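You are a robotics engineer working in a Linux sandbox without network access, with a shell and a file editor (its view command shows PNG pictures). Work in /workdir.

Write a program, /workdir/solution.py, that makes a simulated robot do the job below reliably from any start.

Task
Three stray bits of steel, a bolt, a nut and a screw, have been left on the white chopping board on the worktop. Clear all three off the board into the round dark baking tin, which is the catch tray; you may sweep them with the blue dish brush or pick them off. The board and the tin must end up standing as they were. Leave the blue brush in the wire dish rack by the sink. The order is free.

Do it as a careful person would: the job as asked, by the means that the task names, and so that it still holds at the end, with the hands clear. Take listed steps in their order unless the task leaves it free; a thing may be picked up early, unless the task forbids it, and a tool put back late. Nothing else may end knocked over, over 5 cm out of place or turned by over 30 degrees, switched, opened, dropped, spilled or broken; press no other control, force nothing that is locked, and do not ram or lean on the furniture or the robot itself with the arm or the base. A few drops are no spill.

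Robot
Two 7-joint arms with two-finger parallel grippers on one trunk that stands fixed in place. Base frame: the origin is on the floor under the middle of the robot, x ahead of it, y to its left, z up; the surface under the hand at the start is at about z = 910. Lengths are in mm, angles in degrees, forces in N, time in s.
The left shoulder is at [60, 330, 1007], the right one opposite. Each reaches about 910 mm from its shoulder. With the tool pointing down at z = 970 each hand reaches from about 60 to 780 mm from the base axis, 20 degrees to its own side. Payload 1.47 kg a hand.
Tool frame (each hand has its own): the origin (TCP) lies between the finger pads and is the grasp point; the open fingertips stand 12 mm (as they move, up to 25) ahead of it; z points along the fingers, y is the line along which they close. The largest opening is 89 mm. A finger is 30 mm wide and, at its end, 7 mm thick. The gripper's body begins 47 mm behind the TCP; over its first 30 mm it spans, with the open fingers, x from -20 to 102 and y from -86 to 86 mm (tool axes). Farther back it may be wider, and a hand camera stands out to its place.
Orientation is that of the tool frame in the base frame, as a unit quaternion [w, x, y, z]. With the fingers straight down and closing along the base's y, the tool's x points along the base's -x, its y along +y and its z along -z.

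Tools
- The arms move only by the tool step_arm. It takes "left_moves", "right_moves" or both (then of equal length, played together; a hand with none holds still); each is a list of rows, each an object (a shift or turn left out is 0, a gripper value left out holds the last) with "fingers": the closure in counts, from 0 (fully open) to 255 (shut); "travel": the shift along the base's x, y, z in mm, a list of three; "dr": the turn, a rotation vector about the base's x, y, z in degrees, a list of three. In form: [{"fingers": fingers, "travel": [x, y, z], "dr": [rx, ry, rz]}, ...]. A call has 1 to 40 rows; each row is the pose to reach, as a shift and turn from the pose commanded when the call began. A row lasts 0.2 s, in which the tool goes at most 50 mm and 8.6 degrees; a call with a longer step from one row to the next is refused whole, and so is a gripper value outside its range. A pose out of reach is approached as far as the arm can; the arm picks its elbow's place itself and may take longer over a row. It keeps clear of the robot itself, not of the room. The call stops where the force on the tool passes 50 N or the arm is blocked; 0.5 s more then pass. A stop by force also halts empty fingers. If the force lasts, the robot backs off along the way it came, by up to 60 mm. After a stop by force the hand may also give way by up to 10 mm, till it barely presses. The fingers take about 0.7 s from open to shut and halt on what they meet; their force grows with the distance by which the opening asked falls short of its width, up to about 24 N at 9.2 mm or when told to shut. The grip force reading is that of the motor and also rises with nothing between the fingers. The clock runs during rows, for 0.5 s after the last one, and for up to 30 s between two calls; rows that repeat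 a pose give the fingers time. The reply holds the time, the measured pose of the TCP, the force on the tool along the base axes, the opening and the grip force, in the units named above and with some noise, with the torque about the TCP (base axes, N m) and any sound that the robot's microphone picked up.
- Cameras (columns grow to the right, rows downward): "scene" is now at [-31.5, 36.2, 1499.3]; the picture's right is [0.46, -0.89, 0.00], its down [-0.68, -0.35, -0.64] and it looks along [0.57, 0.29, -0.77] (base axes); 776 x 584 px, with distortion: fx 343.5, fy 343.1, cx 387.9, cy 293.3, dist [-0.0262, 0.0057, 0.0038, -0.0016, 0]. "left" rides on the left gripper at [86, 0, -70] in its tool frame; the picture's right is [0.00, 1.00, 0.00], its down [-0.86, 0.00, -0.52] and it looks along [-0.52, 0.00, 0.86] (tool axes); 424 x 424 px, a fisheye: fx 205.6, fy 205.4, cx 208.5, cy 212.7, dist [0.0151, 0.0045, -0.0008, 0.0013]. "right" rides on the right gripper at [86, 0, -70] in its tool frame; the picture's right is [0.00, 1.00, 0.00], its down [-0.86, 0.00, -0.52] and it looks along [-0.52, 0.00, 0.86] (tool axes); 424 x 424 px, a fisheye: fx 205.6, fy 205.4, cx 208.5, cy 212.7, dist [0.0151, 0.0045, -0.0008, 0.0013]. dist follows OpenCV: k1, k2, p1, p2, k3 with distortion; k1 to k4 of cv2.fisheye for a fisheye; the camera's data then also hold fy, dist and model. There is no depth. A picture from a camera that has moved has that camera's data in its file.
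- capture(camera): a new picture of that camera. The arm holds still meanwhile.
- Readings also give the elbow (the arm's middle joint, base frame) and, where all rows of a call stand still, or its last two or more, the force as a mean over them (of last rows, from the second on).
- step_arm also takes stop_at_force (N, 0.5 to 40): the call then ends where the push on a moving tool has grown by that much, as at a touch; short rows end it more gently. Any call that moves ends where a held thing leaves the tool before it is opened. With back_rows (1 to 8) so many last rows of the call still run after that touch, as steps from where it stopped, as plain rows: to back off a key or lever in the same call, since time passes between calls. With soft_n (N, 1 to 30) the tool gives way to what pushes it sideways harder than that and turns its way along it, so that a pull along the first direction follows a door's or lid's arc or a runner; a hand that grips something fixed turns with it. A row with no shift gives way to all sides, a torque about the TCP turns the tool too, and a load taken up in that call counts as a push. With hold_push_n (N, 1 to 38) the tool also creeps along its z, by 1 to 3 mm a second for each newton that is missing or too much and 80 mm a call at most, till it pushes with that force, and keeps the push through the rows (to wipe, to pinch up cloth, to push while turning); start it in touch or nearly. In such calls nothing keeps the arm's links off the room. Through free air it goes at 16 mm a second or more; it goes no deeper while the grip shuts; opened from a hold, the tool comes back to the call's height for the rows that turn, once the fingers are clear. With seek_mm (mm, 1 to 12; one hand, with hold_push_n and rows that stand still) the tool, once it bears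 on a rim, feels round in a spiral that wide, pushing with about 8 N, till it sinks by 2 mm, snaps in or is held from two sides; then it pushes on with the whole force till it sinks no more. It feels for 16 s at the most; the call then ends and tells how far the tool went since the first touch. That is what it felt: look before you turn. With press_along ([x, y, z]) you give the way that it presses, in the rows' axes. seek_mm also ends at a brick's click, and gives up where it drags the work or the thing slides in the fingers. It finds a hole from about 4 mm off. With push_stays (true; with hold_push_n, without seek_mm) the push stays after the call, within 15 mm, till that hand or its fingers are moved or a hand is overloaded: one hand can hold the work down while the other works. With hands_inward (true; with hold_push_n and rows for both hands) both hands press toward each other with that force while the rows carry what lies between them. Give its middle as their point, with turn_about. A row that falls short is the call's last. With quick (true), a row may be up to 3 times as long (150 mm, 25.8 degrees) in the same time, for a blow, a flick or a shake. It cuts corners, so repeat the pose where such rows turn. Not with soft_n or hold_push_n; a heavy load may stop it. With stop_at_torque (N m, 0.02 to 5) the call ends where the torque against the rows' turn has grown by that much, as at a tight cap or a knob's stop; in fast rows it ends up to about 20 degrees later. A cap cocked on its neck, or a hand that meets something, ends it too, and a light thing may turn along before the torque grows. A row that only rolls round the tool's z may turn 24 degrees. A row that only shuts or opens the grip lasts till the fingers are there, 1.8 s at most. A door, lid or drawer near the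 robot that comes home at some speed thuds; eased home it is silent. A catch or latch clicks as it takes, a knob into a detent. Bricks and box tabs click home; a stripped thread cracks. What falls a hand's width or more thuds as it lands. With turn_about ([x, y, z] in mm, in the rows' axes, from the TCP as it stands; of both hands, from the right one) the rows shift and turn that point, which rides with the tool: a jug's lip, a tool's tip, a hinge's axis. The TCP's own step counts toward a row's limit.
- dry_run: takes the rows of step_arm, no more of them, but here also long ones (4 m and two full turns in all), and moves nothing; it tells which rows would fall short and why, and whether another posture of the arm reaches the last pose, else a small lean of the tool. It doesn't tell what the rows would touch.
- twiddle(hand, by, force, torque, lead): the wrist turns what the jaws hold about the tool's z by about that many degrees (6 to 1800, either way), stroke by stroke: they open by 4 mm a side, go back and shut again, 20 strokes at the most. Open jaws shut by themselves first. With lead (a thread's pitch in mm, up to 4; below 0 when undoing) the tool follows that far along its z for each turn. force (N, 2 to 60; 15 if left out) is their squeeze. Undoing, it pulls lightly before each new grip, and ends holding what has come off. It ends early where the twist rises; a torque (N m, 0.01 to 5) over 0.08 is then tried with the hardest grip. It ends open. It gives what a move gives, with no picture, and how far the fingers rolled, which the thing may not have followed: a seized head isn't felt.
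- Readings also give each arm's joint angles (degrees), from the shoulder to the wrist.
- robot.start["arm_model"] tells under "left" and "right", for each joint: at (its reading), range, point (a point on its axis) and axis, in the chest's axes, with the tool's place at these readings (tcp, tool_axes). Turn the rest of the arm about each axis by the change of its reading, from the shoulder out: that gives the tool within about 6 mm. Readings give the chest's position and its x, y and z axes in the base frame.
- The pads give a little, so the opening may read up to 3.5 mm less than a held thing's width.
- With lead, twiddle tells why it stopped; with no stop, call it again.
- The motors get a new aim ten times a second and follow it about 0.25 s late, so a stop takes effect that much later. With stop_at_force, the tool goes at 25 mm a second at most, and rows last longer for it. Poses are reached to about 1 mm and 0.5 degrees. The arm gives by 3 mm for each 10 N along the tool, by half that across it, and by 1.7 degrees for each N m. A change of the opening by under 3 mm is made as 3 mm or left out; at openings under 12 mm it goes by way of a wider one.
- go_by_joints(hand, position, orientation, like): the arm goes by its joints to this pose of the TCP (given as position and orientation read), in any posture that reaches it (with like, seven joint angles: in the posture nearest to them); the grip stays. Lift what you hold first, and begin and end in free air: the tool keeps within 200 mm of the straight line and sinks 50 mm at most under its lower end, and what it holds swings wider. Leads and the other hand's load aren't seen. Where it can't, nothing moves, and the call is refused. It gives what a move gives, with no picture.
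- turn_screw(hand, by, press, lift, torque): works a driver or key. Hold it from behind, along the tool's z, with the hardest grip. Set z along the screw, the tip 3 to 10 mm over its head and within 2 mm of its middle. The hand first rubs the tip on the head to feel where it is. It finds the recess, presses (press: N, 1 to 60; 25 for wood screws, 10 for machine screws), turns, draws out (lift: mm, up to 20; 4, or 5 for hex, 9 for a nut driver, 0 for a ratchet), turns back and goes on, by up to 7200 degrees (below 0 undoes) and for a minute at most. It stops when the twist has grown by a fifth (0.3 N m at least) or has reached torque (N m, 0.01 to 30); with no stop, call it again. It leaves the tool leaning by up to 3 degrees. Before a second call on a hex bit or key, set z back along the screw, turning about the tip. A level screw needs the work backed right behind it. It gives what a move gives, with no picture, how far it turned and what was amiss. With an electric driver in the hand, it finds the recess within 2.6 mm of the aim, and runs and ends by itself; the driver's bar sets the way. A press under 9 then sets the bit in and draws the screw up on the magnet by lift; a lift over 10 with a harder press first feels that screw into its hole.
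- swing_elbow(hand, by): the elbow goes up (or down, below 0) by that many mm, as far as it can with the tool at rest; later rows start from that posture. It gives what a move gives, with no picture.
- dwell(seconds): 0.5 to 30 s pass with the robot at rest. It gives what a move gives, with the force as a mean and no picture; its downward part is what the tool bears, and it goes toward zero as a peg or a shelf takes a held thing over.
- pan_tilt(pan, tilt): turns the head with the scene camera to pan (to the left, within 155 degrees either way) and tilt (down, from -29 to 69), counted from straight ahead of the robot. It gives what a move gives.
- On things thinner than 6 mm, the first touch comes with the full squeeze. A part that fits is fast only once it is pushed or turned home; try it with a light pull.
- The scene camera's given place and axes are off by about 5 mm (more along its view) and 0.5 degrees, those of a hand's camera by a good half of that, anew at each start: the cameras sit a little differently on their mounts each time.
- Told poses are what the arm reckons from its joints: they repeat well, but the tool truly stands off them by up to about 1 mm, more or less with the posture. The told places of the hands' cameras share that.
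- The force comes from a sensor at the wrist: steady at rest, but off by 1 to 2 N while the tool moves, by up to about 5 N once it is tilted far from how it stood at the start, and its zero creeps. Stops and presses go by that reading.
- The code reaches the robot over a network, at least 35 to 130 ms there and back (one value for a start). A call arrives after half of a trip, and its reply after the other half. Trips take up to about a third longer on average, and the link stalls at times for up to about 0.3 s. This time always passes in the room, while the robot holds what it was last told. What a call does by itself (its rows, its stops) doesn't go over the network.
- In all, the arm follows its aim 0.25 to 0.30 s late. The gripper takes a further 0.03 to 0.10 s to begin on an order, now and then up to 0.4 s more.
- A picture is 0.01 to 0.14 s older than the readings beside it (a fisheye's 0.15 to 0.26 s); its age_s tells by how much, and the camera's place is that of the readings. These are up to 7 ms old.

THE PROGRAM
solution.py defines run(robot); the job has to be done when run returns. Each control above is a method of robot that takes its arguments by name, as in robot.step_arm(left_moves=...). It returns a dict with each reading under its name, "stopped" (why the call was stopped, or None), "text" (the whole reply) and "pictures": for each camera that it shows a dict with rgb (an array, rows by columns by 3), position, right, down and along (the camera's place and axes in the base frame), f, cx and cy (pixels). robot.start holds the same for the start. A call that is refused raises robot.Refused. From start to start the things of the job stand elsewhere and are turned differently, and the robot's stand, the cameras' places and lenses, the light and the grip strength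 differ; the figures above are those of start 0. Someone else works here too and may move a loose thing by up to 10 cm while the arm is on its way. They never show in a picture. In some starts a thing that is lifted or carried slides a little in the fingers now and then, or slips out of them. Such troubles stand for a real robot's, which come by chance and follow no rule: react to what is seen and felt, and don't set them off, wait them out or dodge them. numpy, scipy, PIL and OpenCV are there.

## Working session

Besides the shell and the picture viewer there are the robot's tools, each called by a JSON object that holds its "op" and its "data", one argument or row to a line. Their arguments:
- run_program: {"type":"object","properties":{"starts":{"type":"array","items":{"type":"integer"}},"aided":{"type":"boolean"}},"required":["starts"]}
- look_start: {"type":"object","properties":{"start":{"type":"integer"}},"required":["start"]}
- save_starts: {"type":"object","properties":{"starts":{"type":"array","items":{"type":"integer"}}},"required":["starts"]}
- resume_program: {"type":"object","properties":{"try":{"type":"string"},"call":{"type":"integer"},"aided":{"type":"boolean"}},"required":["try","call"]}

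Start 0 reads:
t: 0.0
left_position: [378.9, 438.7, 1251.3]
left_orientation: [0.0, -0.001, 1.0, -0.001]
left_wrist_force: [0.0, 0.0, 0.0]
left_moment: [0.0, 0.0, 0.0]
left_width: 88.7
left_grip_force: 0.0
left_joint angles: [-57.4, -19.0, 26.6, 85.0, 9.1, 111.9, 151.5]
left_elbow: [52.0, 274.2, 1299.1]
right_position: [316.9, 50.3, 1146.1]
right_orientation: [0.0, 0.001, 1.0, 0.0]
right_wrist_force: [0.0, 0.0, 0.0]
right_moment: [0.0, 0.0, 0.0]
right_width: 88.7
right_grip_force: 0.1
right_joint angles: [51.7, -1.7, 4.1, 89.3, 0.1, 92.4, -124.0]
right_elbow: [84.0, -293.1, 1301.0]
chest position: [0.1, 0.1, 1006.9]
chest axes: [[1.0, -0.0002, 0.0], [0.0002, 1.0, 0.0], [0.0, 0.0, 1.0]]
head pan, tilt: [27.2, 50.1]
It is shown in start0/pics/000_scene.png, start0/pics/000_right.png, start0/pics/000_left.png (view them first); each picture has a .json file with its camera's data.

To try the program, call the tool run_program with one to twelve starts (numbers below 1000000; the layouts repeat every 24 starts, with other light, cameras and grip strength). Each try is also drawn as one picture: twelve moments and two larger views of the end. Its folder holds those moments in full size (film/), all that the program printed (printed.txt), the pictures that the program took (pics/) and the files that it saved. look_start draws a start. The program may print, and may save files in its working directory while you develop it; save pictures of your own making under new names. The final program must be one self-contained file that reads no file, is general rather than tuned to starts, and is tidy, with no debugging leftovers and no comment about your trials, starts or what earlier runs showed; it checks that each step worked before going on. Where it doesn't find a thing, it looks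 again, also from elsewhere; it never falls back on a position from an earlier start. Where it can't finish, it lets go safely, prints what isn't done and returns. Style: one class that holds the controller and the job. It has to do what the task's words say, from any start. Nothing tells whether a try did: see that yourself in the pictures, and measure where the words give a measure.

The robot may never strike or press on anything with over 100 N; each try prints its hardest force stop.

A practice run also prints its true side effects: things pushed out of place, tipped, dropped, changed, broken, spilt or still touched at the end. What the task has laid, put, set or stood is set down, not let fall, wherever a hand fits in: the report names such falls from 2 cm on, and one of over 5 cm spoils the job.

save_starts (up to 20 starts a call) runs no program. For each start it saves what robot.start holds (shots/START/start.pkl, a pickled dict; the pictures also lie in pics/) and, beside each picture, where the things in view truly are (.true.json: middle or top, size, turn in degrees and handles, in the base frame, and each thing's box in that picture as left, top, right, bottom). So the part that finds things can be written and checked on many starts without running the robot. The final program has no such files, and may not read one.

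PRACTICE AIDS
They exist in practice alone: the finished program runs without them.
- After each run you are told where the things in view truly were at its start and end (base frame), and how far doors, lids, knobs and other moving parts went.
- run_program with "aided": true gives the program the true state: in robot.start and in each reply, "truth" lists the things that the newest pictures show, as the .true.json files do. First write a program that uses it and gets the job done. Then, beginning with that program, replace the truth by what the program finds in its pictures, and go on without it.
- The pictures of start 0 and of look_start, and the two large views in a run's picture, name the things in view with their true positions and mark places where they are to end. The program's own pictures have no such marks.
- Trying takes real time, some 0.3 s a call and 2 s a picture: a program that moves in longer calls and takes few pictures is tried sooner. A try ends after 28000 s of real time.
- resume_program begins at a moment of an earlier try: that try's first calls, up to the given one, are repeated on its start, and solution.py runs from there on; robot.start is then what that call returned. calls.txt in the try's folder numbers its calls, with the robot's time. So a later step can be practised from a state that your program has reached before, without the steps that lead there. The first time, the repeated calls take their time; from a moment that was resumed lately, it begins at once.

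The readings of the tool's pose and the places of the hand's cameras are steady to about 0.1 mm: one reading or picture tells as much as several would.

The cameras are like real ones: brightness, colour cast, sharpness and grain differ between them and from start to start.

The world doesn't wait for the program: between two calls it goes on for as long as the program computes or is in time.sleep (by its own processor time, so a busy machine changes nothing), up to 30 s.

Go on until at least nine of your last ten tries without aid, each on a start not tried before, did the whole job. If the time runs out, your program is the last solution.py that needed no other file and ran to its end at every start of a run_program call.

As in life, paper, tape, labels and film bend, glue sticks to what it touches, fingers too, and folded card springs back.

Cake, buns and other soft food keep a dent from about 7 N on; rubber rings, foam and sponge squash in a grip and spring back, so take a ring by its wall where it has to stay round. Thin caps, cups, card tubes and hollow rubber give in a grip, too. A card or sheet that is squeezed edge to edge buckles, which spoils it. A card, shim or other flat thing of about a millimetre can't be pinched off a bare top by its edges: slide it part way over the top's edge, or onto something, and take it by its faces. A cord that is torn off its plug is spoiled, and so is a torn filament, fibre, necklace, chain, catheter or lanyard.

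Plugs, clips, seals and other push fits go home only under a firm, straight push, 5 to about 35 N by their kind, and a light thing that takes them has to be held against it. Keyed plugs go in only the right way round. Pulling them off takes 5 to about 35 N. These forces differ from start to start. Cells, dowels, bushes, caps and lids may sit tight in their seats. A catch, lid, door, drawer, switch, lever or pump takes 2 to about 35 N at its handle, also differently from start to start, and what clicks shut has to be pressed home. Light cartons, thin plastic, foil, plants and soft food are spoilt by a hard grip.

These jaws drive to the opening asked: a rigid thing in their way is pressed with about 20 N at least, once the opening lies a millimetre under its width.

```bash
cd /workdir; ls -laR . | head -50; cat start0/pics/*.json; nproc; free -g; python3 -c "import sys,cv2,numpy,scipy;print(sys.version,cv2.__version__,numpy.__version__,scipy.__version__)"; pip list 2>/dev/null
```

```text
.:
total 16
drwxr-xr-x  4 agent agent 4096 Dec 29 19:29 .
drwxr-xr-x 22 root  root  4096 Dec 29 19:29 ..
drwxr-xr-x  2 agent agent 4096 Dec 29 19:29 pics
drwxr-xr-x  3 agent agent 4096 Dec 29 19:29 start0

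./pics:
total 8
drwxr-xr-x 2 agent agent 4096 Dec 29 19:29 .
drwxr-xr-x 4 agent agent 4096 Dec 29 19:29 ..

./start0:
total 12
drwxr-xr-x 3 agent agent 4096 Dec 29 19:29 .
drwxr-xr-x 4 agent agent 4096 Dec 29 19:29 ..
drwxr-xr-x 2 agent agent 4096 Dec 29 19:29 pics

./start0/pics:
total 1220
drwxr-xr-x 2 agent agent   4096 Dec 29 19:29 .
drwxr-xr-x 3 agent agent   4096 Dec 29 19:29 ..
-rw-r--r-- 1 agent agent    269 Jan  1  1970 000_left.json
-rw-r--r-- 1 agent agent 305063 Jan  1  1970 000_left.png
-rw-r--r-- 1 agent agent    266 Jan  1  1970 000_right.json
-rw-r--r-- 1 agent agent 286122 Jan  1  1970 000_right.png
-rw-r--r-- 1 agent agent    274 Jan  1  1970 000_scene.json
-rw-r--r-- 1 agent agent 631129 Jan  1  1970 000_scene.png
{"position": [292.9, 438.9, 1321.6], "right": [-0.0029, 1.0, 0.0004], "down": [0.8547, 0.0023, 0.5191], "along": [0.5191, 0.0019, -0.8547], "f": 205.6, "cx": 208.5, "cy": 212.7, "fy": 205.4, "dist": [0.0151, 0.0045, -0.0008, 0.0013], "model": "fisheye", "age_s": 0.202}{"position": [230.6, 50.4, 1215.7], "right": [0.0008, 1.0, 0.0012], "down": [0.8548, -0.0013, 0.519], "along": [0.519, 0.0005, -0.8548], "f": 205.6, "cx": 208.5, "cy": 212.7, "fy": 205.4, "dist": [0.0151, 0.0045, -0.0008, 0.0013], "model": "fisheye", "age_s": 0.171}{"position": [-31.5, 36.2, 1499.3], "right": [0.4573, -0.8893, 0.0], "down": [-0.6819, -0.3507, -0.6419], "along": [0.5709, 0.2935, -0.7668], "f": 343.5, "cx": 387.9, "cy": 293.3, "fy": 343.1, "dist": [-0.0262, 0.0057, 0.0038, -0.0016, 0], "model": "radial", "age_s": 0.022}2
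               total        used        free      shared  buff/cache   available
Mem:               3           0           3           0           0           3
Swap:              0           0           0
3.13.15 (main, Aug  5 2026, 12:25:43) [GCC 15.3.0] 4.12.0 2.3.5 1.16.1
```

View /workdir/start0/pics/000_scene.png

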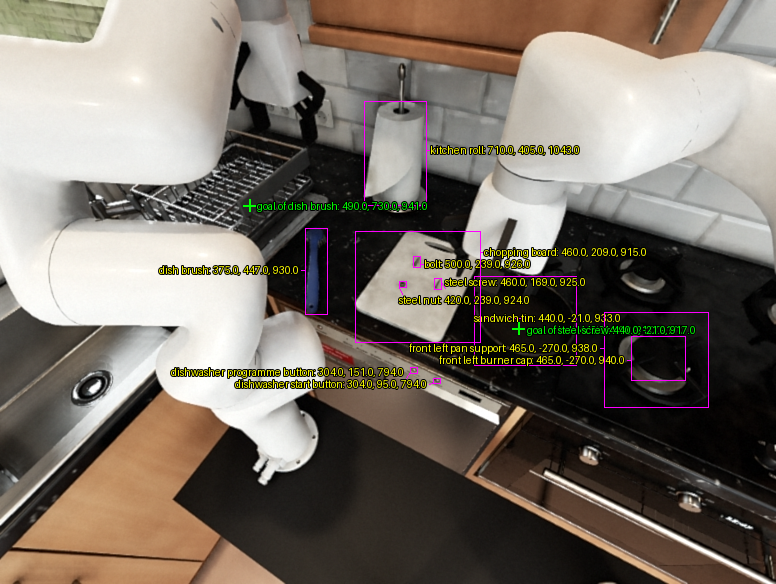

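View /workdir/start0/pics/000_right.png

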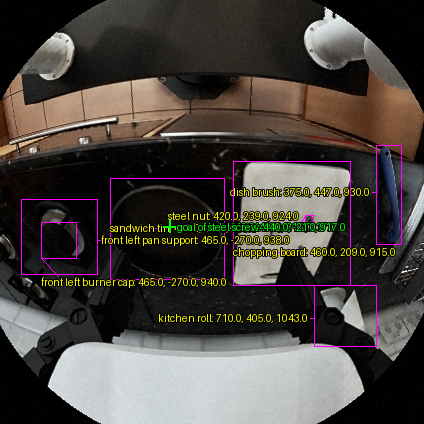

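View /workdir/start0/pics/000_left.png

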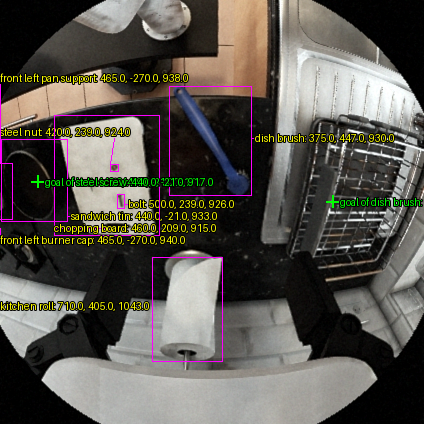

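{"op": "save_starts", "data": {
  "starts": [0,1,2,3,4,5,6,7,8,9,10,11]
}}

```text
shots/0: start.pkl, pics/000_scene.true.json, pics/000_right.true.json, pics/000_left.true.json
shots/1: start.pkl, pics/000_scene.true.json, pics/000_right.true.json, pics/000_left.true.json
shots/2: start.pkl, pics/000_scene.true.json, pics/000_right.true.json, pics/000_left.true.json
shots/3: start.pkl, pics/000_scene.true.json, pics/000_right.true.json, pics/000_left.true.json
shots/4: start.pkl, pics/000_scene.true.json, pics/000_right.true.json, pics/000_left.true.json
shots/5: start.pkl, pics/000_scene.true.json, pics/000_right.true.json, pics/000_left.true.json
shots/6: start.pkl, pics/000_scene.true.json, pics/000_right.true.json, pics/000_left.true.json
shots/7: start.pkl, pics/000_scene.true.json, pics/000_right.true.json, pics/000_left.true.json
shots/8: start.pkl, pics/000_scene.true.json, pics/000_right.true.json, pics/000_left.true.json
shots/9: start.pkl, pics/000_scene.true.json, pics/000_right.true.json, pics/000_left.true.json
shots/10: start.pkl, pics/000_scene.true.json, pics/000_right.true.json, pics/000_left.true.json
shots/11: start.pkl, pics/000_scene.true.json, pics/000_right.true.json, pics/000_left.true.json
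```

```bash
cd /workdir; ls -R shots/0; cat shots/0/pics/*.true.json; python3 -c "
import pickle
d=pickle.load(open('shots/0/start.pkl','rb'))
for k,v in d.items():
    if k=='pictures':
        for c,p in v.items(): print(c,{a:(b if a!='rgb' else b.shape) for a,b in p.items()})
    else: print(k,':',v)
"
```

```text
shots/0:
pics
start.pkl

shots/0/pics:
000_left.json
000_left.png
000_left.true.json
000_right.json
000_right.png
000_right.true.json
000_scene.json
000_scene.png
000_scene.true.json
{"time_s": 0.0, "things": [{"name": "bolt", "centre": [500.0, 239.0, 926.0], "size": [10.0, 30.0, 10.0], "yaw": -90.0, "tilt": 0, "foot_top_z": [921.0, 931.0], "box": [117, 194, 124, 208]}, {"name": "sandwich tin", "centre": [440.0, -21.0, 933.0], "size": [190.0, 185.0, 45.0], "yaw": -90.0, "tilt": 0, "foot_top_z": [910.0, 955.0], "box": [1, 139, 67, 221]}, {"name": "steel nut", "centre": [420.0, 239.0, 924.0], "size": [15.0, 15.0, 6.0], "yaw": -90.0, "tilt": 0, "foot_top_z": [921.0, 927.0], "box": [110, 164, 118, 171]}, {"name": "steel screw", "centre": [460.0, 169.0, 925.0], "size": [7.0, 30.0, 7.0], "yaw": -90.0, "tilt": 0, "foot_top_z": [921.0, 928.0]}, {"name": "dish brush", "centre": [375.0, 447.0, 930.0], "size": [250.0, 50.0, 39.0], "yaw": 32.0, "tilt": 0, "foot_top_z": [910.0, 949.0], "handles": [[320.0, 412.0, 923.0]], "box": [169, 86, 251, 195]}, {"name": "dish rack", "top": [490.0, 730.0, 941.0], "size": [320.0, 136.0], "yaw": 0.0}, {"name": "chopping board", "centre": [460.0, 209.0, 915.0], "size": [280.0, 200.0, 11.0], "yaw": 0.0, "tilt": 0, "foot_top_z": [910.0, 921.0], "box": [54, 115, 159, 235]}, {"name": "dishwasher start button", "centre": [304.0, 95.0, 794.0], "handles": [[302.0, 95.0, 794.0]], "moves": "slides", "axis": [1.0, 0.0, 0.0], "now": -0.0, "shut_open":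 [0.0, 3.0]}, {"name": "dishwasher programme button", "centre": [304.0, 151.0, 794.0], "handles": [[302.0, 151.0, 794.0]], "moves": "slides", "axis": [1.0, 0.0, 0.0], "now": -0.0, "shut_open": [0.0, 3.0]}, {"name": "kitchen roll", "centre": [710.0, 405.0, 1043.0], "size": [135.0, 139.0, 230.0], "yaw": -90.0, "tilt": 0, "foot_top_z": [928.0, 1158.0], "box": [152, 257, 222, 361]}, {"name": "front left burner cap", "centre": [465.0, -270.0, 940.0], "size": [90.0, 90.0, 8.0], "yaw": -90.0, "tilt": 0, "foot_top_z": [936.0, 944.0], "box": [-20, 182, -2, 209]}, {"name": "front left pan support", "centre": [465.0, -270.0, 938.0], "size": [183.0, 183.0, 47.0], "yaw": -90.0, "tilt": 0, "foot_top_z": [915.0, 962.0], "box": [-31, 163, 12, 219]}]}{"time_s": 0.0, "things": [{"name": "bolt", "centre": [500.0, 239.0, 926.0], "size": [10.0, 30.0, 10.0], "yaw": -90.0, "tilt": 0, "foot_top_z": [921.0, 931.0]}, {"name": "sandwich tin", "centre": [440.0, -21.0, 933.0], "size": [190.0, 185.0, 45.0], "yaw": -90.0, "tilt": 0, "foot_top_z": [910.0, 955.0], "box": [110, 178, 224, 279]}, {"name": "steel nut", "centre": [420.0, 239.0, 924.0], "size": [15.0, 15.0, 6.0], "yaw": -90.0, "tilt": 0, "foot_top_z": [921.0, 927.0], "box": [305, 215, 313, 223]}, {"name": "steel screw", "centre": [460.0, 169.0, 925.0], "size": [7.0, 30.0, 7.0], "yaw": -90.0, "tilt": 0, "foot_top_z": [921.0, 928.0]}, {"name": "dish brush", "centre": [375.0, 447.0, 930.0], "size": [250.0, 50.0, 39.0], "yaw": 32.0, "tilt": 0, "foot_top_z": [910.0, 949.0], "handles": [[320.0, 412.0, 923.0]], "box": [376, 145, 401, 244]}, {"name": "dish rack", "top": [490.0, 730.0, 941.0], "size": [320.0, 136.0], "yaw": 0.0}, {"name": "chopping board", "centre": [460.0, 209.0, 915.0], "size": [280.0, 200.0, 11.0], "yaw": 0.0, "tilt": 0, "foot_top_z":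 [910.0, 921.0], "box": [233, 161, 350, 285]}, {"name": "dishwasher start button", "centre": [304.0, 95.0, 794.0], "handles": [[302.0, 95.0, 794.0]], "moves": "slides", "axis": [1.0, 0.0, 0.0], "now": -0.0, "shut_open": [0.0, 3.0]}, {"name": "dishwasher programme button", "centre": [304.0, 151.0, 794.0], "handles": [[302.0, 151.0, 794.0]], "moves": "slides", "axis": [1.0, 0.0, 0.0], "now": -0.0, "shut_open": [0.0, 3.0]}, {"name": "kitchen roll", "centre": [710.0, 405.0, 1043.0], "size": [135.0, 139.0, 230.0], "yaw": -90.0, "tilt": 0, "foot_top_z": [928.0, 1158.0], "box": [314, 285, 376, 346]}, {"name": "front left burner cap", "centre": [465.0, -270.0, 940.0], "size": [90.0, 90.0, 8.0], "yaw": -90.0, "tilt": 0, "foot_top_z": [936.0, 944.0], "box": [41, 222, 76, 258]}, {"name": "front left pan support", "centre": [465.0, -270.0, 938.0], "size": [183.0, 183.0, 47.0], "yaw": -90.0, "tilt": 0, "foot_top_z": [915.0, 962.0], "box": [21, 199, 97, 274]}]}{"time_s": 0.0, "things": [{"name": "bolt", "centre": [500.0, 239.0, 926.0], "size": [10.0, 30.0, 10.0], "yaw": -90.0, "tilt": 0, "foot_top_z": [921.0, 931.0], "box": [413, 256, 420, 267]}, {"name": "sandwich tin", "centre": [440.0, -21.0, 933.0], "size": [190.0, 185.0, 45.0], "yaw": -90.0, "tilt": 0, "foot_top_z": [910.0, 955.0], "box": [474, 276, 576, 365]}, {"name": "steel nut", "centre": [420.0, 239.0, 924.0], "size": [15.0, 15.0, 6.0], "yaw": -90.0, "tilt": 0, "foot_top_z": [921.0, 927.0], "box": [399, 281, 406, 287]}, {"name": "steel screw", "centre": [460.0, 169.0, 925.0], "size": [7.0, 30.0, 7.0], "yaw": -90.0, "tilt": 0, "foot_top_z": [921.0, 928.0], "box": [434, 278, 441, 289]}, {"name": "dish brush", "centre": [375.0, 447.0, 930.0], "size": [250.0, 50.0, 39.0], "yaw": 32.0, "tilt": 0, "foot_top_z": [910.0, 949.0], "handles":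 [[320.0, 412.0, 923.0]], "box": [305, 228, 327, 314]}, {"name": "dish rack", "top": [490.0, 730.0, 941.0], "size": [320.0, 136.0], "yaw": 0.0}, {"name": "chopping board", "centre": [460.0, 209.0, 915.0], "size": [280.0, 200.0, 11.0], "yaw": 0.0, "tilt": 0, "foot_top_z": [910.0, 921.0], "box": [355, 231, 480, 342]}, {"name": "dishwasher start button", "centre": [304.0, 95.0, 794.0], "handles": [[302.0, 95.0, 794.0]], "moves": "slides", "axis": [1.0, 0.0, 0.0], "now": -0.0, "shut_open": [0.0, 3.0], "box": [433, 378, 440, 383]}, {"name": "dishwasher programme button", "centre": [304.0, 151.0, 794.0], "handles": [[302.0, 151.0, 794.0]], "moves": "slides", "axis": [1.0, 0.0, 0.0], "now": -0.0, "shut_open": [0.0, 3.0], "box": [410, 367, 417, 373]}, {"name": "kitchen roll", "centre": [710.0, 405.0, 1043.0], "size": [135.0, 139.0, 230.0], "yaw": -90.0, "tilt": 0, "foot_top_z": [928.0, 1158.0], "box": [364, 101, 426, 205]}, {"name": "front left burner cap", "centre": [465.0, -270.0, 940.0], "size": [90.0, 90.0, 8.0], "yaw": -90.0, "tilt": 0, "foot_top_z": [936.0, 944.0], "box": [631, 336, 685, 380]}, {"name": "front left pan support", "centre": [465.0, -270.0, 938.0], "size": [183.0, 183.0, 47.0], "yaw": -90.0, "tilt": 0, "foot_top_z": [915.0, 962.0], "box": [604, 312, 708, 407]}]}stopped : None
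text : t: 0.0
left_position: [378.9, 438.7, 1251.3]
left_orientation: [0.0, -0.001, 1.0, -0.001]
left_wrist_force: [0.0, 0.0, 0.0]
left_moment: [0.0, 0.0, 0.0]
left_width: 88.7
left_grip_force: 0.0
left_joint angles: [-57.4, -19.0, 26.6, 85.0, 9.1, 111.9, 151.5]
left_elbow: [52.0, 274.2, 1299.1]
right_position: [316.9, 50.3, 1146.1]
right_orientation: [0.0, 0.001, 1.0, 0.0]
right_wrist_force: [0.0, 0.0, 0.0]
right_moment: [0.0, 0.0, 0.0]
right_width: 88.7
right_grip_force: 0.1
right_joint angles: [51.7, -1.7, 4.1, 89.3, 0.1, 92.4, -124.0]
right_elbow: [84.0, -293.1, 1301.0]
chest position: [0.1, 0.1, 1006.9]
chest axes: [[1.0, -0.0002, 0.0], [0.0002, 1.0, 0.0], [0.0, 0.0, 1.0]]
head pan, tilt: [27.2, 50.1]
t : 0.0
left_position : [378.9, 438.7, 1251.3]
left_orientation : [0.0, -0.001, 1.0, -0.001]
left_wrist_force : [0.0, 0.0, 0.0]
left_moment : [0.0, 0.0, 0.0]
left_width : 88.7
left_grip_force : 0.0
left_joint angles : [-57.4, -19.0, 26.6, 85.0, 9.1, 111.9, 151.5]
left_elbow : [52.0, 274.2, 1299.1]
right_position : [316.9, 50.3, 1146.1]
right_orientation : [0.0, 0.001, 1.0, 0.0]
right_wrist_force : [0.0, 0.0, 0.0]
right_moment : [0.0, 0.0, 0.0]
right_width : 88.7
right_grip_force : 0.1
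right_joint angles : [51.7, -1.7, 4.1, 89.3, 0.1, 92.4, -124.0]
right_elbow : [84.0, -293.1, 1301.0]
chest position : [0.1, 0.1, 1006.9]
chest axes : [[1.0, -0.0002, 0.0], [0.0002, 1.0, 0.0], [0.0, 0.0, 1.0]]
head pan, tilt : [27.2, 50.1]
scene {'position': array([ -31.5,   36.2, 1499.3]), 'right': array([ 0.4573, -0.8893,  0.    ]), 'down': array([-0.6819, -0.3507, -0.6419]), 'along': array([ 0.5709,  0.2935, -0.7668]), 'f': 343.5, 'cx': 387.9, 'cy': 293.3, 'fy': 343.1, 'dist': array([-0.0262,  0.0057,  0.0038, -0.0016,  0.    ]), 'model': 'radial', 'age_s': 0.022, 'rgb': (584, 776, 3)}
right {'position': array([ 230.6,   50.4, 1215.7]), 'right': array([8.0e-04, 1.0e+00, 1.2e-03]), 'down': array([ 0.8548, -0.0013,  0.519 ]), 'along': array([ 5.190e-01,  5.000e-04, -8.548e-01]), 'f': 205.6, 'cx': 208.5, 'cy': 212.7, 'fy': 205.4, 'dist': array([ 0.0151,  0.0045, -0.0008,  0.0013]), 'model': 'fisheye', 'age_s': 0.171, 'rgb': (424, 424, 3)}
left {'position': array([ 292.9,  438.9, 1321.6]), 'right': array([-2.9e-03,  1.0e+00,  4.0e-04]), 'down': array([0.8547, 0.0023, 0.5191]), 'along': array([ 0.5191,  0.0019, -0.8547]), 'f': 205.6, 'cx': 208.5, 'cy': 212.7, 'fy': 205.4, 'dist': array([ 0.0151,  0.0045, -0.0008,  0.0013]), 'model': 'fisheye', 'age_s': 0.202, 'rgb': (424, 424, 3)}
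arm_model : {'left': {'at': [-57.41, -19.02, 26.58, 85.01, 9.12, 111.86, 151.46], 'range': [[-175.0, 175.0], [-116.0, 118.0], [-175.0, 175.0], [-3.0, 181.0], [-175.0, 175.0], [-95.0, 178.0], [-175.0, 175.0]], 'point': [[60.0, 330.0, 0.0], [60.0, 330.0, 0.0], [8.6, 249.5, 277.0], [52.3, 274.3, 292.3], [311.9, 402.6, 490.9], [311.9, 402.6, 490.9], [378.6, 439.0, 393.9]], 'axis': [[0.0, 0.0, -1.0], [-0.8426, 0.5386, 0.0], [0.1755, 0.2746, -0.9454], [-0.5257, 0.8381, 0.1458], [-0.8139, -0.4458, -0.3725], [-0.4799, 0.8773, -0.0012], [-0.0008, 0.001, 1.0]], 'slides': [False, False, False, False, False, False, False], 'tcp': [378.8, 438.8, 244.2], 'tool_axes': [[-1.0, -0.0024, -0.0008], [-0.0024, 1.0, -0.001], [0.0008, -0.001, -1.0]]}, 'right': {'at': [51.73, -1.67, 4.15, 89.26, 0.08, 92.4, -124.03], 'range': [[-175.0, 175.0], [-116.0, 118.0], [-175.0, 175.0], [-3.0, 181.0], [-175.0, 175.0], [-95.0, 178.0], [-175.0, 175.0]], 'point': [[60.0, -330.0, 0.0], [60.0, -330.0, 0.0], [54.7, -336.7, 292.9], [84.1, -293.3, 294.4], [274.1, -12.6, 386.2], [274.1, -12.6, 386.2], [316.8, 50.3, 289.2]], 'axis': [[0.0, 0.0, 1.0], [-0.7851, 0.6193, 0.0], [-0.0181, -0.0229, 0.9996], [-0.8279, 0.5609, -0.0021], [0.5603, 0.8272, 0.042], [-0.8279, 0.5609, -0.0007], [0.0007, -0.0003, -1.0]], 'slides': [False, False, False, False, False, False, False], 'tcp': [316.9, 50.3, 139.4], 'tool_axes': [[-1.0, 0.0015, -0.0007], [0.0015, 1.0, -0.0003], [0.0007, -0.0003, -1.0]]}}
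```

{"op": "save_starts", "data": {
  "starts": [12,13]
}}

```text
shots/12: start.pkl, pics/000_scene.true.json, pics/000_right.true.json, pics/000_left.true.json
shots/13: start.pkl, pics/000_scene.true.json, pics/000_right.true.json, pics/000_left.true.json
```

```bash
cd /workdir; cat > summ.py <<'E'
import pickle,json,glob,sys,os
for s in sorted(int(x) for x in os.listdir('shots')):
    d=pickle.load(open(f'shots/{s}/start.pkl','rb'))
    th={}
    for c in ['left','right','scene']:
        for t in json.load(open(f'shots/{s}/pics/000_{c}.true.json'))['things']: th[t['name']]=t
    print('==',s,'L',d['left_position'],d['left_orientation'],'R',d['right_position'],d['right_orientation'],d['head pan, tilt'])
    for n in th:
        t=th[n]
        if 'button' in n: continue
        print('   ',n,t.get('centre',t.get('top')),t.get('size'),t.get('yaw'),t.get('tilt'),t.get('foot_top_z'),t.get('handles',''))
E
python3 summ.py
```

```text
== 0 L [378.9, 438.7, 1251.3] [0.0, -0.001, 1.0, -0.001] R [316.9, 50.3, 1146.1] [0.0, 0.001, 1.0, 0.0] [27.2, 50.1]
    bolt [500.0, 239.0, 926.0] [10.0, 30.0, 10.0] -90.0 0 [921.0, 931.0] 
    sandwich tin [440.0, -21.0, 933.0] [190.0, 185.0, 45.0] -90.0 0 [910.0, 955.0] 
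    steel nut [420.0, 239.0, 924.0] [15.0, 15.0, 6.0] -90.0 0 [921.0, 927.0] 
    steel screw [460.0, 169.0, 925.0] [7.0, 30.0, 7.0] -90.0 0 [921.0, 928.0] 
    dish brush [375.0, 447.0, 930.0] [250.0, 50.0, 39.0] 32.0 0 [910.0, 949.0] [[320.0, 412.0, 923.0]]
    dish rack [490.0, 730.0, 941.0] [320.0, 136.0] 0.0 None None 
    chopping board [460.0, 209.0, 915.0] [280.0, 200.0, 11.0] 0.0 0 [910.0, 921.0] 
    kitchen roll [710.0, 405.0, 1043.0] [135.0, 139.0, 230.0] -90.0 0 [928.0, 1158.0] 
    front left burner cap [465.0, -270.0, 940.0] [90.0, 90.0, 8.0] -90.0 0 [936.0, 944.0] 
    front left pan support [465.0, -270.0, 938.0] [183.0, 183.0, 47.0] -90.0 0 [915.0, 962.0] 
== 1 L [330.7, 386.9, 1275.4] [0.001, 0.001, 1.0, 0.0] R [319.1, 26.2, 1200.7] [0.0, 0.0, 1.0, 0.0] [19.8, 44.5]
    bolt [600.0, 254.0, 926.0] [10.0, 30.0, 10.0] -90.0 0 [921.0, 931.0] 
    sandwich tin [475.0, -7.0, 933.0] [190.0, 185.0, 45.0] 6.0 0 [910.0, 955.0] 
    steel nut [520.0, 254.0, 924.0] [15.0, 15.0, 6.0] -90.0 0 [921.0, 927.0] 
    steel screw [560.0, 184.0, 925.0] [7.0, 30.0, 7.0] -90.0 0 [921.0, 928.0] 
    dish brush [545.0, 424.0, 930.0] [250.0, 50.0, 39.0] -151.0 0 [910.0, 949.0] [[602.0, 456.0, 923.0]]
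    dish rack [590.0, 730.0, 941.0] [320.0, 136.0] 0.0 None None 
    chopping board [560.0, 224.0, 915.0] [280.0, 200.0, 11.0] 0.0 0 [910.0, 921.0] 
== 2 L [302.1, 389.7, 1268.1] [0.0, 0.0, 1.0, -0.001] R [319.7, 19.6, 1234.7] [0.0, 0.0, 1.0, 0.0] [12.5, 45.8]
    bolt [527.0, 270.0, 926.0] [10.0, 30.0, 10.0] -90.0 0 [921.0, 931.0] 
    sandwich tin [666.0, -39.0, 933.0] [190.0, 185.0, 45.0] 168.0 0 [910.0, 955.0] 
    steel nut [447.0, 270.0, 924.0] [15.0, 15.0, 6.0] -90.0 0 [921.0, 927.0] 
    steel screw [487.0, 200.0, 925.0] [7.0, 30.0, 7.0] -90.0 0 [921.0, 928.0] 
    dish brush [487.0, 420.0, 930.0] [250.0, 50.0, 39.0] 0.0 0 [910.0, 949.0] [[422.0, 419.0, 923.0]]
    dish rack [590.0, 680.0, 941.0] [320.0, 136.0] 0.0 None None 
    chopping board [487.0, 240.0, 915.0] [280.0, 200.0, 11.0] 0.0 0 [910.0, 921.0] 
== 3 L [358.8, 481.8, 1167.6] [0.0, 0.0, 1.0, 0.0] R [320.0, -10.8, 1202.8] [0.001, 0.0, 1.0, 0.001] [13.9, 51.9]
    bolt [657.0, 270.0, 926.0] [10.0, 30.0, 10.0] -90.0 0 [921.0, 931.0] 
    sandwich tin [534.0, -29.0, 933.0] [190.0, 185.0, 45.0] 156.0 0 [910.0, 955.0] 
    steel nut [577.0, 270.0, 924.0] [15.0, 15.0, 6.0] -90.0 0 [921.0, 927.0] 
    dish brush [656.0, 442.0, 930.0] [250.0, 50.0, 39.0] 0.0 0 [910.0, 949.0] [[591.0, 441.0, 923.0]]
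    dish rack [581.0, 744.0, 973.0] [377.0, 302.0, 125.0] 0.0 1 [908.0, 1039.0] 
    tap spout [289.0, 905.0, 1185.0] None None None None [[272.0, 894.0, 1251.0]]
    chopping board [617.0, 240.0, 915.0] [280.0, 200.0, 11.0] 0.0 0 [910.0, 921.0] 
== 4 L [260.1, 382.8, 1216.0] [0.0, 0.0, 1.0, -0.001] R [315.8, 54.0, 1146.4] [0.0, 0.0, 1.0, 0.001] [14.7, 41.4]
    bolt [485.0, 270.0, 926.0] [10.0, 30.0, 10.0] -90.0 0 [921.0, 931.0] 
    sandwich tin [546.0, -39.0, 933.0] [190.0, 185.0, 45.0] 65.0 0 [910.0, 955.0] 
    steel nut [405.0, 270.0, 924.0] [15.0, 15.0, 6.0] -90.0 0 [921.0, 927.0] 
    steel screw [445.0, 200.0, 925.0] [7.0, 30.0, 7.0] -90.0 0 [921.0, 928.0] 
    dish brush [474.0, 446.0, 930.0] [250.0, 50.0, 39.0] 161.0 0 [910.0, 949.0] [[536.0, 426.0, 923.0]]
    dish rack [540.0, 680.0, 941.0] [320.0, 136.0] 0.0 None None 
    chopping board [445.0, 240.0, 915.0] [280.0, 200.0, 11.0] 0.0 0 [910.0, 921.0] 
== 5 L [272.6, 281.4, 1227.7] [0.0, 0.0, 1.0, 0.0] R [316.9, 53.5, 1146.3] [0.001, 0.001, 1.0, 0.0] [16.9, 46.7]
    bolt [478.0, 270.0, 926.0] [10.0, 30.0, 10.0] -90.0 0 [921.0, 931.0] 
    sandwich tin [518.0, -1.0, 933.0] [190.0, 185.0, 45.0] -170.0 0 [910.0, 955.0] 
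    steel nut [398.0, 270.0, 924.0] [15.0, 15.0, 6.0] -90.0 0 [921.0, 927.0] 
    steel screw [438.0, 200.0, 925.0] [7.0, 30.0, 7.0] -90.0 0 [921.0, 928.0] 
    dish brush [438.0, 420.0, 930.0] [250.0, 50.0, 39.0] 0.0 0 [910.0, 949.0] [[373.0, 419.0, 923.0]]
    dish rack [540.0, 680.0, 941.0] [320.0, 136.0] 0.0 None None 
    chopping board [438.0, 240.0, 915.0] [280.0, 200.0, 11.0] 0.0 0 [910.0, 921.0] 
== 6 L [318.7, 475.3, 1210.2] [0.0, 0.0, 1.0, 0.0] R [391.6, 12.8, 1146.2] [0.0, 0.0, 1.0, 0.0] [22.6, 49.9]
    bolt [493.0, 270.0, 926.0] [10.0, 30.0, 10.0] -90.0 0 [921.0, 931.0] 
    sandwich tin [596.0, 3.0, 933.0] [190.0, 185.0, 45.0] -13.0 0 [910.0, 955.0] 
    steel nut [413.0, 270.0, 924.0] [15.0, 15.0, 6.0] -90.0 0 [921.0, 927.0] 
    steel screw [453.0, 200.0, 925.0] [7.0, 30.0, 7.0] -90.0 0 [921.0, 928.0] 
    dish brush [430.0, 450.0, 930.0] [250.0, 50.0, 39.0] -157.0 0 [910.0, 949.0] [[490.0, 476.0, 923.0]]
    dish rack [530.0, 744.0, 973.0] [377.0, 302.0, 125.0] 0.0 1 [908.0, 1039.0] 
    chopping board [453.0, 240.0, 915.0] [280.0, 200.0, 11.0] 0.0 0 [910.0, 921.0] 
    front left burner cap [515.0, -320.0, 940.0] [90.0, 90.0, 8.0] -90.0 0 [936.0, 944.0] 
    front left pan support [515.0, -320.0, 938.0] [183.0, 183.0, 47.0] -90.0 0 [915.0, 962.0] 
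    kitchen roll [703.0, 436.0, 1043.0] [135.0, 139.0, 230.0] -90.0 0 [928.0, 1158.0] 
    tap spout [239.0, 906.0, 1185.0] None None None None [[222.0, 894.0, 1251.0]]
== 7 L [351.3, 427.9, 1228.2] [0.0, 0.0, 1.0, -0.001] R [319.5, 22.8, 1146.2] [0.0, 0.0, 1.0, 0.0] [26.8, 51.8]
    bolt [600.0, 260.0, 926.0] [10.0, 30.0, 10.0] -90.0 0 [921.0, 931.0] 
    sandwich tin [514.0, 0.0, 933.0] [190.0, 185.0, 45.0] -178.0 0 [910.0, 955.0] 
    steel nut [520.0, 260.0, 924.0] [15.0, 15.0, 6.0] -90.0 0 [921.0, 927.0] 
    steel screw [560.0, 190.0, 925.0] [7.0, 30.0, 7.0] -90.0 0 [921.0, 928.0] 
    dish brush [497.0, 463.0, 930.0] [250.0, 50.0, 39.0] 53.0 0 [910.0, 949.0] [[458.0, 411.0, 923.0]]
    dish rack [590.0, 730.0, 941.0] [320.0, 136.0] 0.0 None None 
    chopping board [560.0, 230.0, 915.0] [280.0, 200.0, 11.0] 0.0 0 [910.0, 921.0] 
    front left burner cap [565.0, -270.0, 940.0] [90.0, 90.0, 8.0] -90.0 0 [936.0, 944.0] 
    front left pan support [565.0, -270.0, 938.0] [183.0, 183.0, 47.0] -90.0 0 [915.0, 962.0] 
    oven function knob [395.0, -230.0, 792.0] None None None None [[392.0, -230.0, 792.0]]
== 8 L [305.1, 391.7, 1196.0] [0.0, 0.0, 1.0, 0.0] R [318.2, 35.8, 1146.4] [0.0, 0.0, 1.0, 0.001] [27.4, 50.6]
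    bolt [445.0, 320.0, 926.0] [10.0, 30.0, 10.0] -90.0 0 [921.0, 931.0] 
    sandwich tin [420.0, 41.0, 933.0] [190.0, 185.0, 45.0] -166.0 0 [910.0, 955.0] 
    steel nut [365.0, 320.0, 924.0] [15.0, 15.0, 6.0] -90.0 0 [921.0, 927.0] 
    steel screw [405.0, 250.0, 925.0] [7.0, 30.0, 7.0] -90.0 0 [921.0, 928.0] 
    dish brush [431.0, 478.0, 930.0] [250.0, 50.0, 39.0] -23.0 0 [910.0, 949.0] [[371.0, 503.0, 923.0]]
    dish rack [490.0, 730.0, 941.0] [320.0, 136.0] 0.0 None None 
    chopping board [405.0, 290.0, 915.0] [280.0, 200.0, 11.0] 0.0 0 [910.0, 921.0] 
    front left burner cap [465.0, -270.0, 940.0] [90.0, 90.0, 8.0] -90.0 0 [936.0, 944.0] 
    front left pan support [465.0, -270.0, 938.0] [183.0, 183.0, 47.0] -90.0 0 [915.0, 962.0] 
    kitchen roll [655.0, 486.0, 1043.0] [135.0, 139.0, 230.0] -90.0 0 [928.0, 1158.0] 
    oven function knob [295.0, -230.0, 792.0] None None None None [[292.0, -230.0, 792.0]]
== 9 L [414.7, 454.5, 1194.2] [0.0, 0.001, 1.0, -0.001] R [318.8, 33.6, 1146.3] [0.0, 0.0, 1.0, 0.0] [19.4, 47.4]
    bolt [598.0, 320.0, 926.0] [10.0, 30.0, 10.0] -90.0 0 [921.0, 931.0] 
    sandwich tin [497.0, -20.0, 933.0] [190.0, 185.0, 45.0] -177.0 0 [910.0, 955.0] 
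    steel nut [518.0, 320.0, 924.0] [15.0, 15.0, 6.0] -90.0 0 [921.0, 927.0] 
    steel screw [558.0, 250.0, 925.0] [7.0, 30.0, 7.0] -90.0 0 [921.0, 928.0] 
    dish brush [469.0, 499.0, 930.0] [250.0, 50.0, 39.0] -17.0 0 [910.0, 949.0] [[407.0, 517.0, 923.0]]
    dish rack [531.0, 794.0, 973.0] [377.0, 302.0, 125.0] 0.0 1 [908.0, 1039.0] 
    chopping board [558.0, 290.0, 915.0] [280.0, 200.0, 11.0] 0.0 0 [910.0, 921.0] 
    front left burner cap [515.0, -270.0, 940.0] [90.0, 90.0, 8.0] -90.0 0 [936.0, 944.0] 
    front left pan support [515.0, -270.0, 938.0] [183.0, 183.0, 47.0] -90.0 0 [915.0, 962.0] 
    kitchen roll [808.0, 486.0, 1043.0] [135.0, 139.0, 230.0] -90.0 0 [928.0, 1158.0] 
    oven function knob [345.0, -230.0, 792.0] None None None None [[342.0, -230.0, 792.0]]
== 10 L [268.1, 285.2, 1249.7] [0.0, -0.001, 1.0, 0.001] R [317.9, 41.4, 1146.0] [-0.001, 0.0, 1.0, -0.001] [25.1, 49.2]
    bolt [507.0, 270.0, 926.0] [10.0, 30.0, 10.0] -90.0 0 [921.0, 931.0] 
    sandwich tin [470.0, -10.0, 933.0] [190.0, 185.0, 45.0] 43.0 0 [910.0, 955.0] 
    steel nut [427.0, 270.0, 924.0] [15.0, 15.0, 6.0] -90.0 0 [921.0, 927.0] 
    steel screw [467.0, 200.0, 925.0] [7.0, 30.0, 7.0] -90.0 0 [921.0, 928.0] 
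    dish brush [497.0, 441.0, 930.0] [250.0, 50.0, 39.0] -27.0 0 [910.0, 949.0] [[439.0, 470.0, 923.0]]
    dish rack [540.0, 680.0, 941.0] [320.0, 136.0] 0.0 None None 
    chopping board [467.0, 240.0, 915.0] [280.0, 200.0, 11.0] 0.0 0 [910.0, 921.0] 
== 11 L [361.1, 427.6, 1225.5] [0.0, 0.0, 1.0, 0.0] R [316.7, 51.3, 1145.9] [0.0, 0.001, 1.0, -0.001] [17.9, 56.2]
    bolt [557.0, 320.0, 926.0] [10.0, 30.0, 10.0] -90.0 0 [921.0, 931.0] 
    sandwich tin [545.0, 49.0, 933.0] [190.0, 185.0, 45.0] 97.0 0 [910.0, 955.0] 
    steel nut [477.0, 320.0, 924.0] [15.0, 15.0, 6.0] -90.0 0 [921.0, 927.0] 
    dish brush [545.0, 435.0, 930.0] [250.0, 50.0, 39.0] 2.0 0 [910.0, 949.0] [[480.0, 432.0, 923.0]]
    dish rack [590.0, 730.0, 941.0] [320.0, 136.0] 0.0 None None 
    chopping board [517.0, 290.0, 915.0] [280.0, 200.0, 11.0] 0.0 0 [910.0, 921.0] 
== 12 L [291.5, 419.2, 1176.2] [0.0, 0.0, 1.0, 0.0] R [319.6, 19.6, 1197.6] [-0.001, 0.0, 1.0, -0.001] [18.5, 34.5]
    bolt [550.0, 224.0, 926.0] [10.0, 30.0, 10.0] -90.0 0 [921.0, 931.0] 
    sandwich tin [617.0, -48.0, 933.0] [190.0, 185.0, 45.0] -168.0 0 [910.0, 955.0] 
    steel nut [470.0, 224.0, 924.0] [15.0, 15.0, 6.0] -90.0 0 [921.0, 927.0] 
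    dish brush [543.0, 394.0, 930.0] [250.0, 50.0, 39.0] -148.0 0 [910.0, 949.0] [[598.0, 429.0, 923.0]]
    chopping board [510.0, 194.0, 915.0] [280.0, 200.0, 11.0] 0.0 0 [910.0, 921.0] 
== 13 L [316.7, 337.4, 1192.3] [0.0, 0.0, 1.0, 0.0] R [317.5, 42.7, 1146.4] [0.0, 0.0, 1.0, 0.0] [20.7, 38.8]
    bolt [500.0, 223.0, 926.0] [10.0, 30.0, 10.0] -90.0 0 [921.0, 931.0] 
    sandwich tin [538.0, -43.0, 933.0] [190.0, 185.0, 45.0] -104.0 0 [910.0, 955.0] 
    steel nut [420.0, 223.0, 924.0] [15.0, 15.0, 6.0] -90.0 0 [921.0, 927.0] 
    steel screw [460.0, 153.0, 925.0] [7.0, 30.0, 7.0] -90.0 0 [921.0, 928.0] 
    dish brush [401.0, 452.0, 930.0] [250.0, 50.0, 39.0] 7.0 0 [910.0, 949.0] [[337.0, 444.0, 923.0]]
    dish rack [490.0, 680.0, 941.0] [320.0, 136.0] 0.0 None None 
    chopping board [460.0, 193.0, 915.0] [280.0, 200.0, 11.0] 0.0 0 [910.0, 921.0] 
    kitchen roll [710.0, 389.0, 1043.0] [135.0, 139.0, 230.0] -90.0 0 [928.0, 1158.0] 
    front left burner cap [465.0, -320.0, 940.0] [90.0, 90.0, 8.0] -90.0 0 [936.0, 944.0] 
    front left pan support [465.0, -320.0, 938.0] [183.0, 183.0, 47.0] -90.0 0 [915.0, 962.0] 
```

```bash
cd /workdir; mkdir -p viz; cat > mont.py <<'E'
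import pickle,cv2,numpy as np
def ld(s): return pickle.load(open(f'shots/{s}/start.pkl','rb'))
ims=[ld(s)['pictures']['scene']['rgb'] for s in range(14)]
for k,rg in enumerate([range(0,4),range(4,8),range(8,12)]):
    a=[ims[i] for i in rg]
    cv2.imwrite(f'viz/scene{k}.png',np.vstack([np.hstack(a[:2]),np.hstack(a[2:])])[...,::-1])
for c in ['left','right']:
    ims=[ld(s)['pictures'][c]['rgb'] for s in range(12)]
    cv2.imwrite(f'viz/{c}.png',np.vstack([np.hstack(ims[i*4:i*4+4]) for i in range(3)])[...,::-1])
E
python3 mont.py
```

```text
(no output)
```

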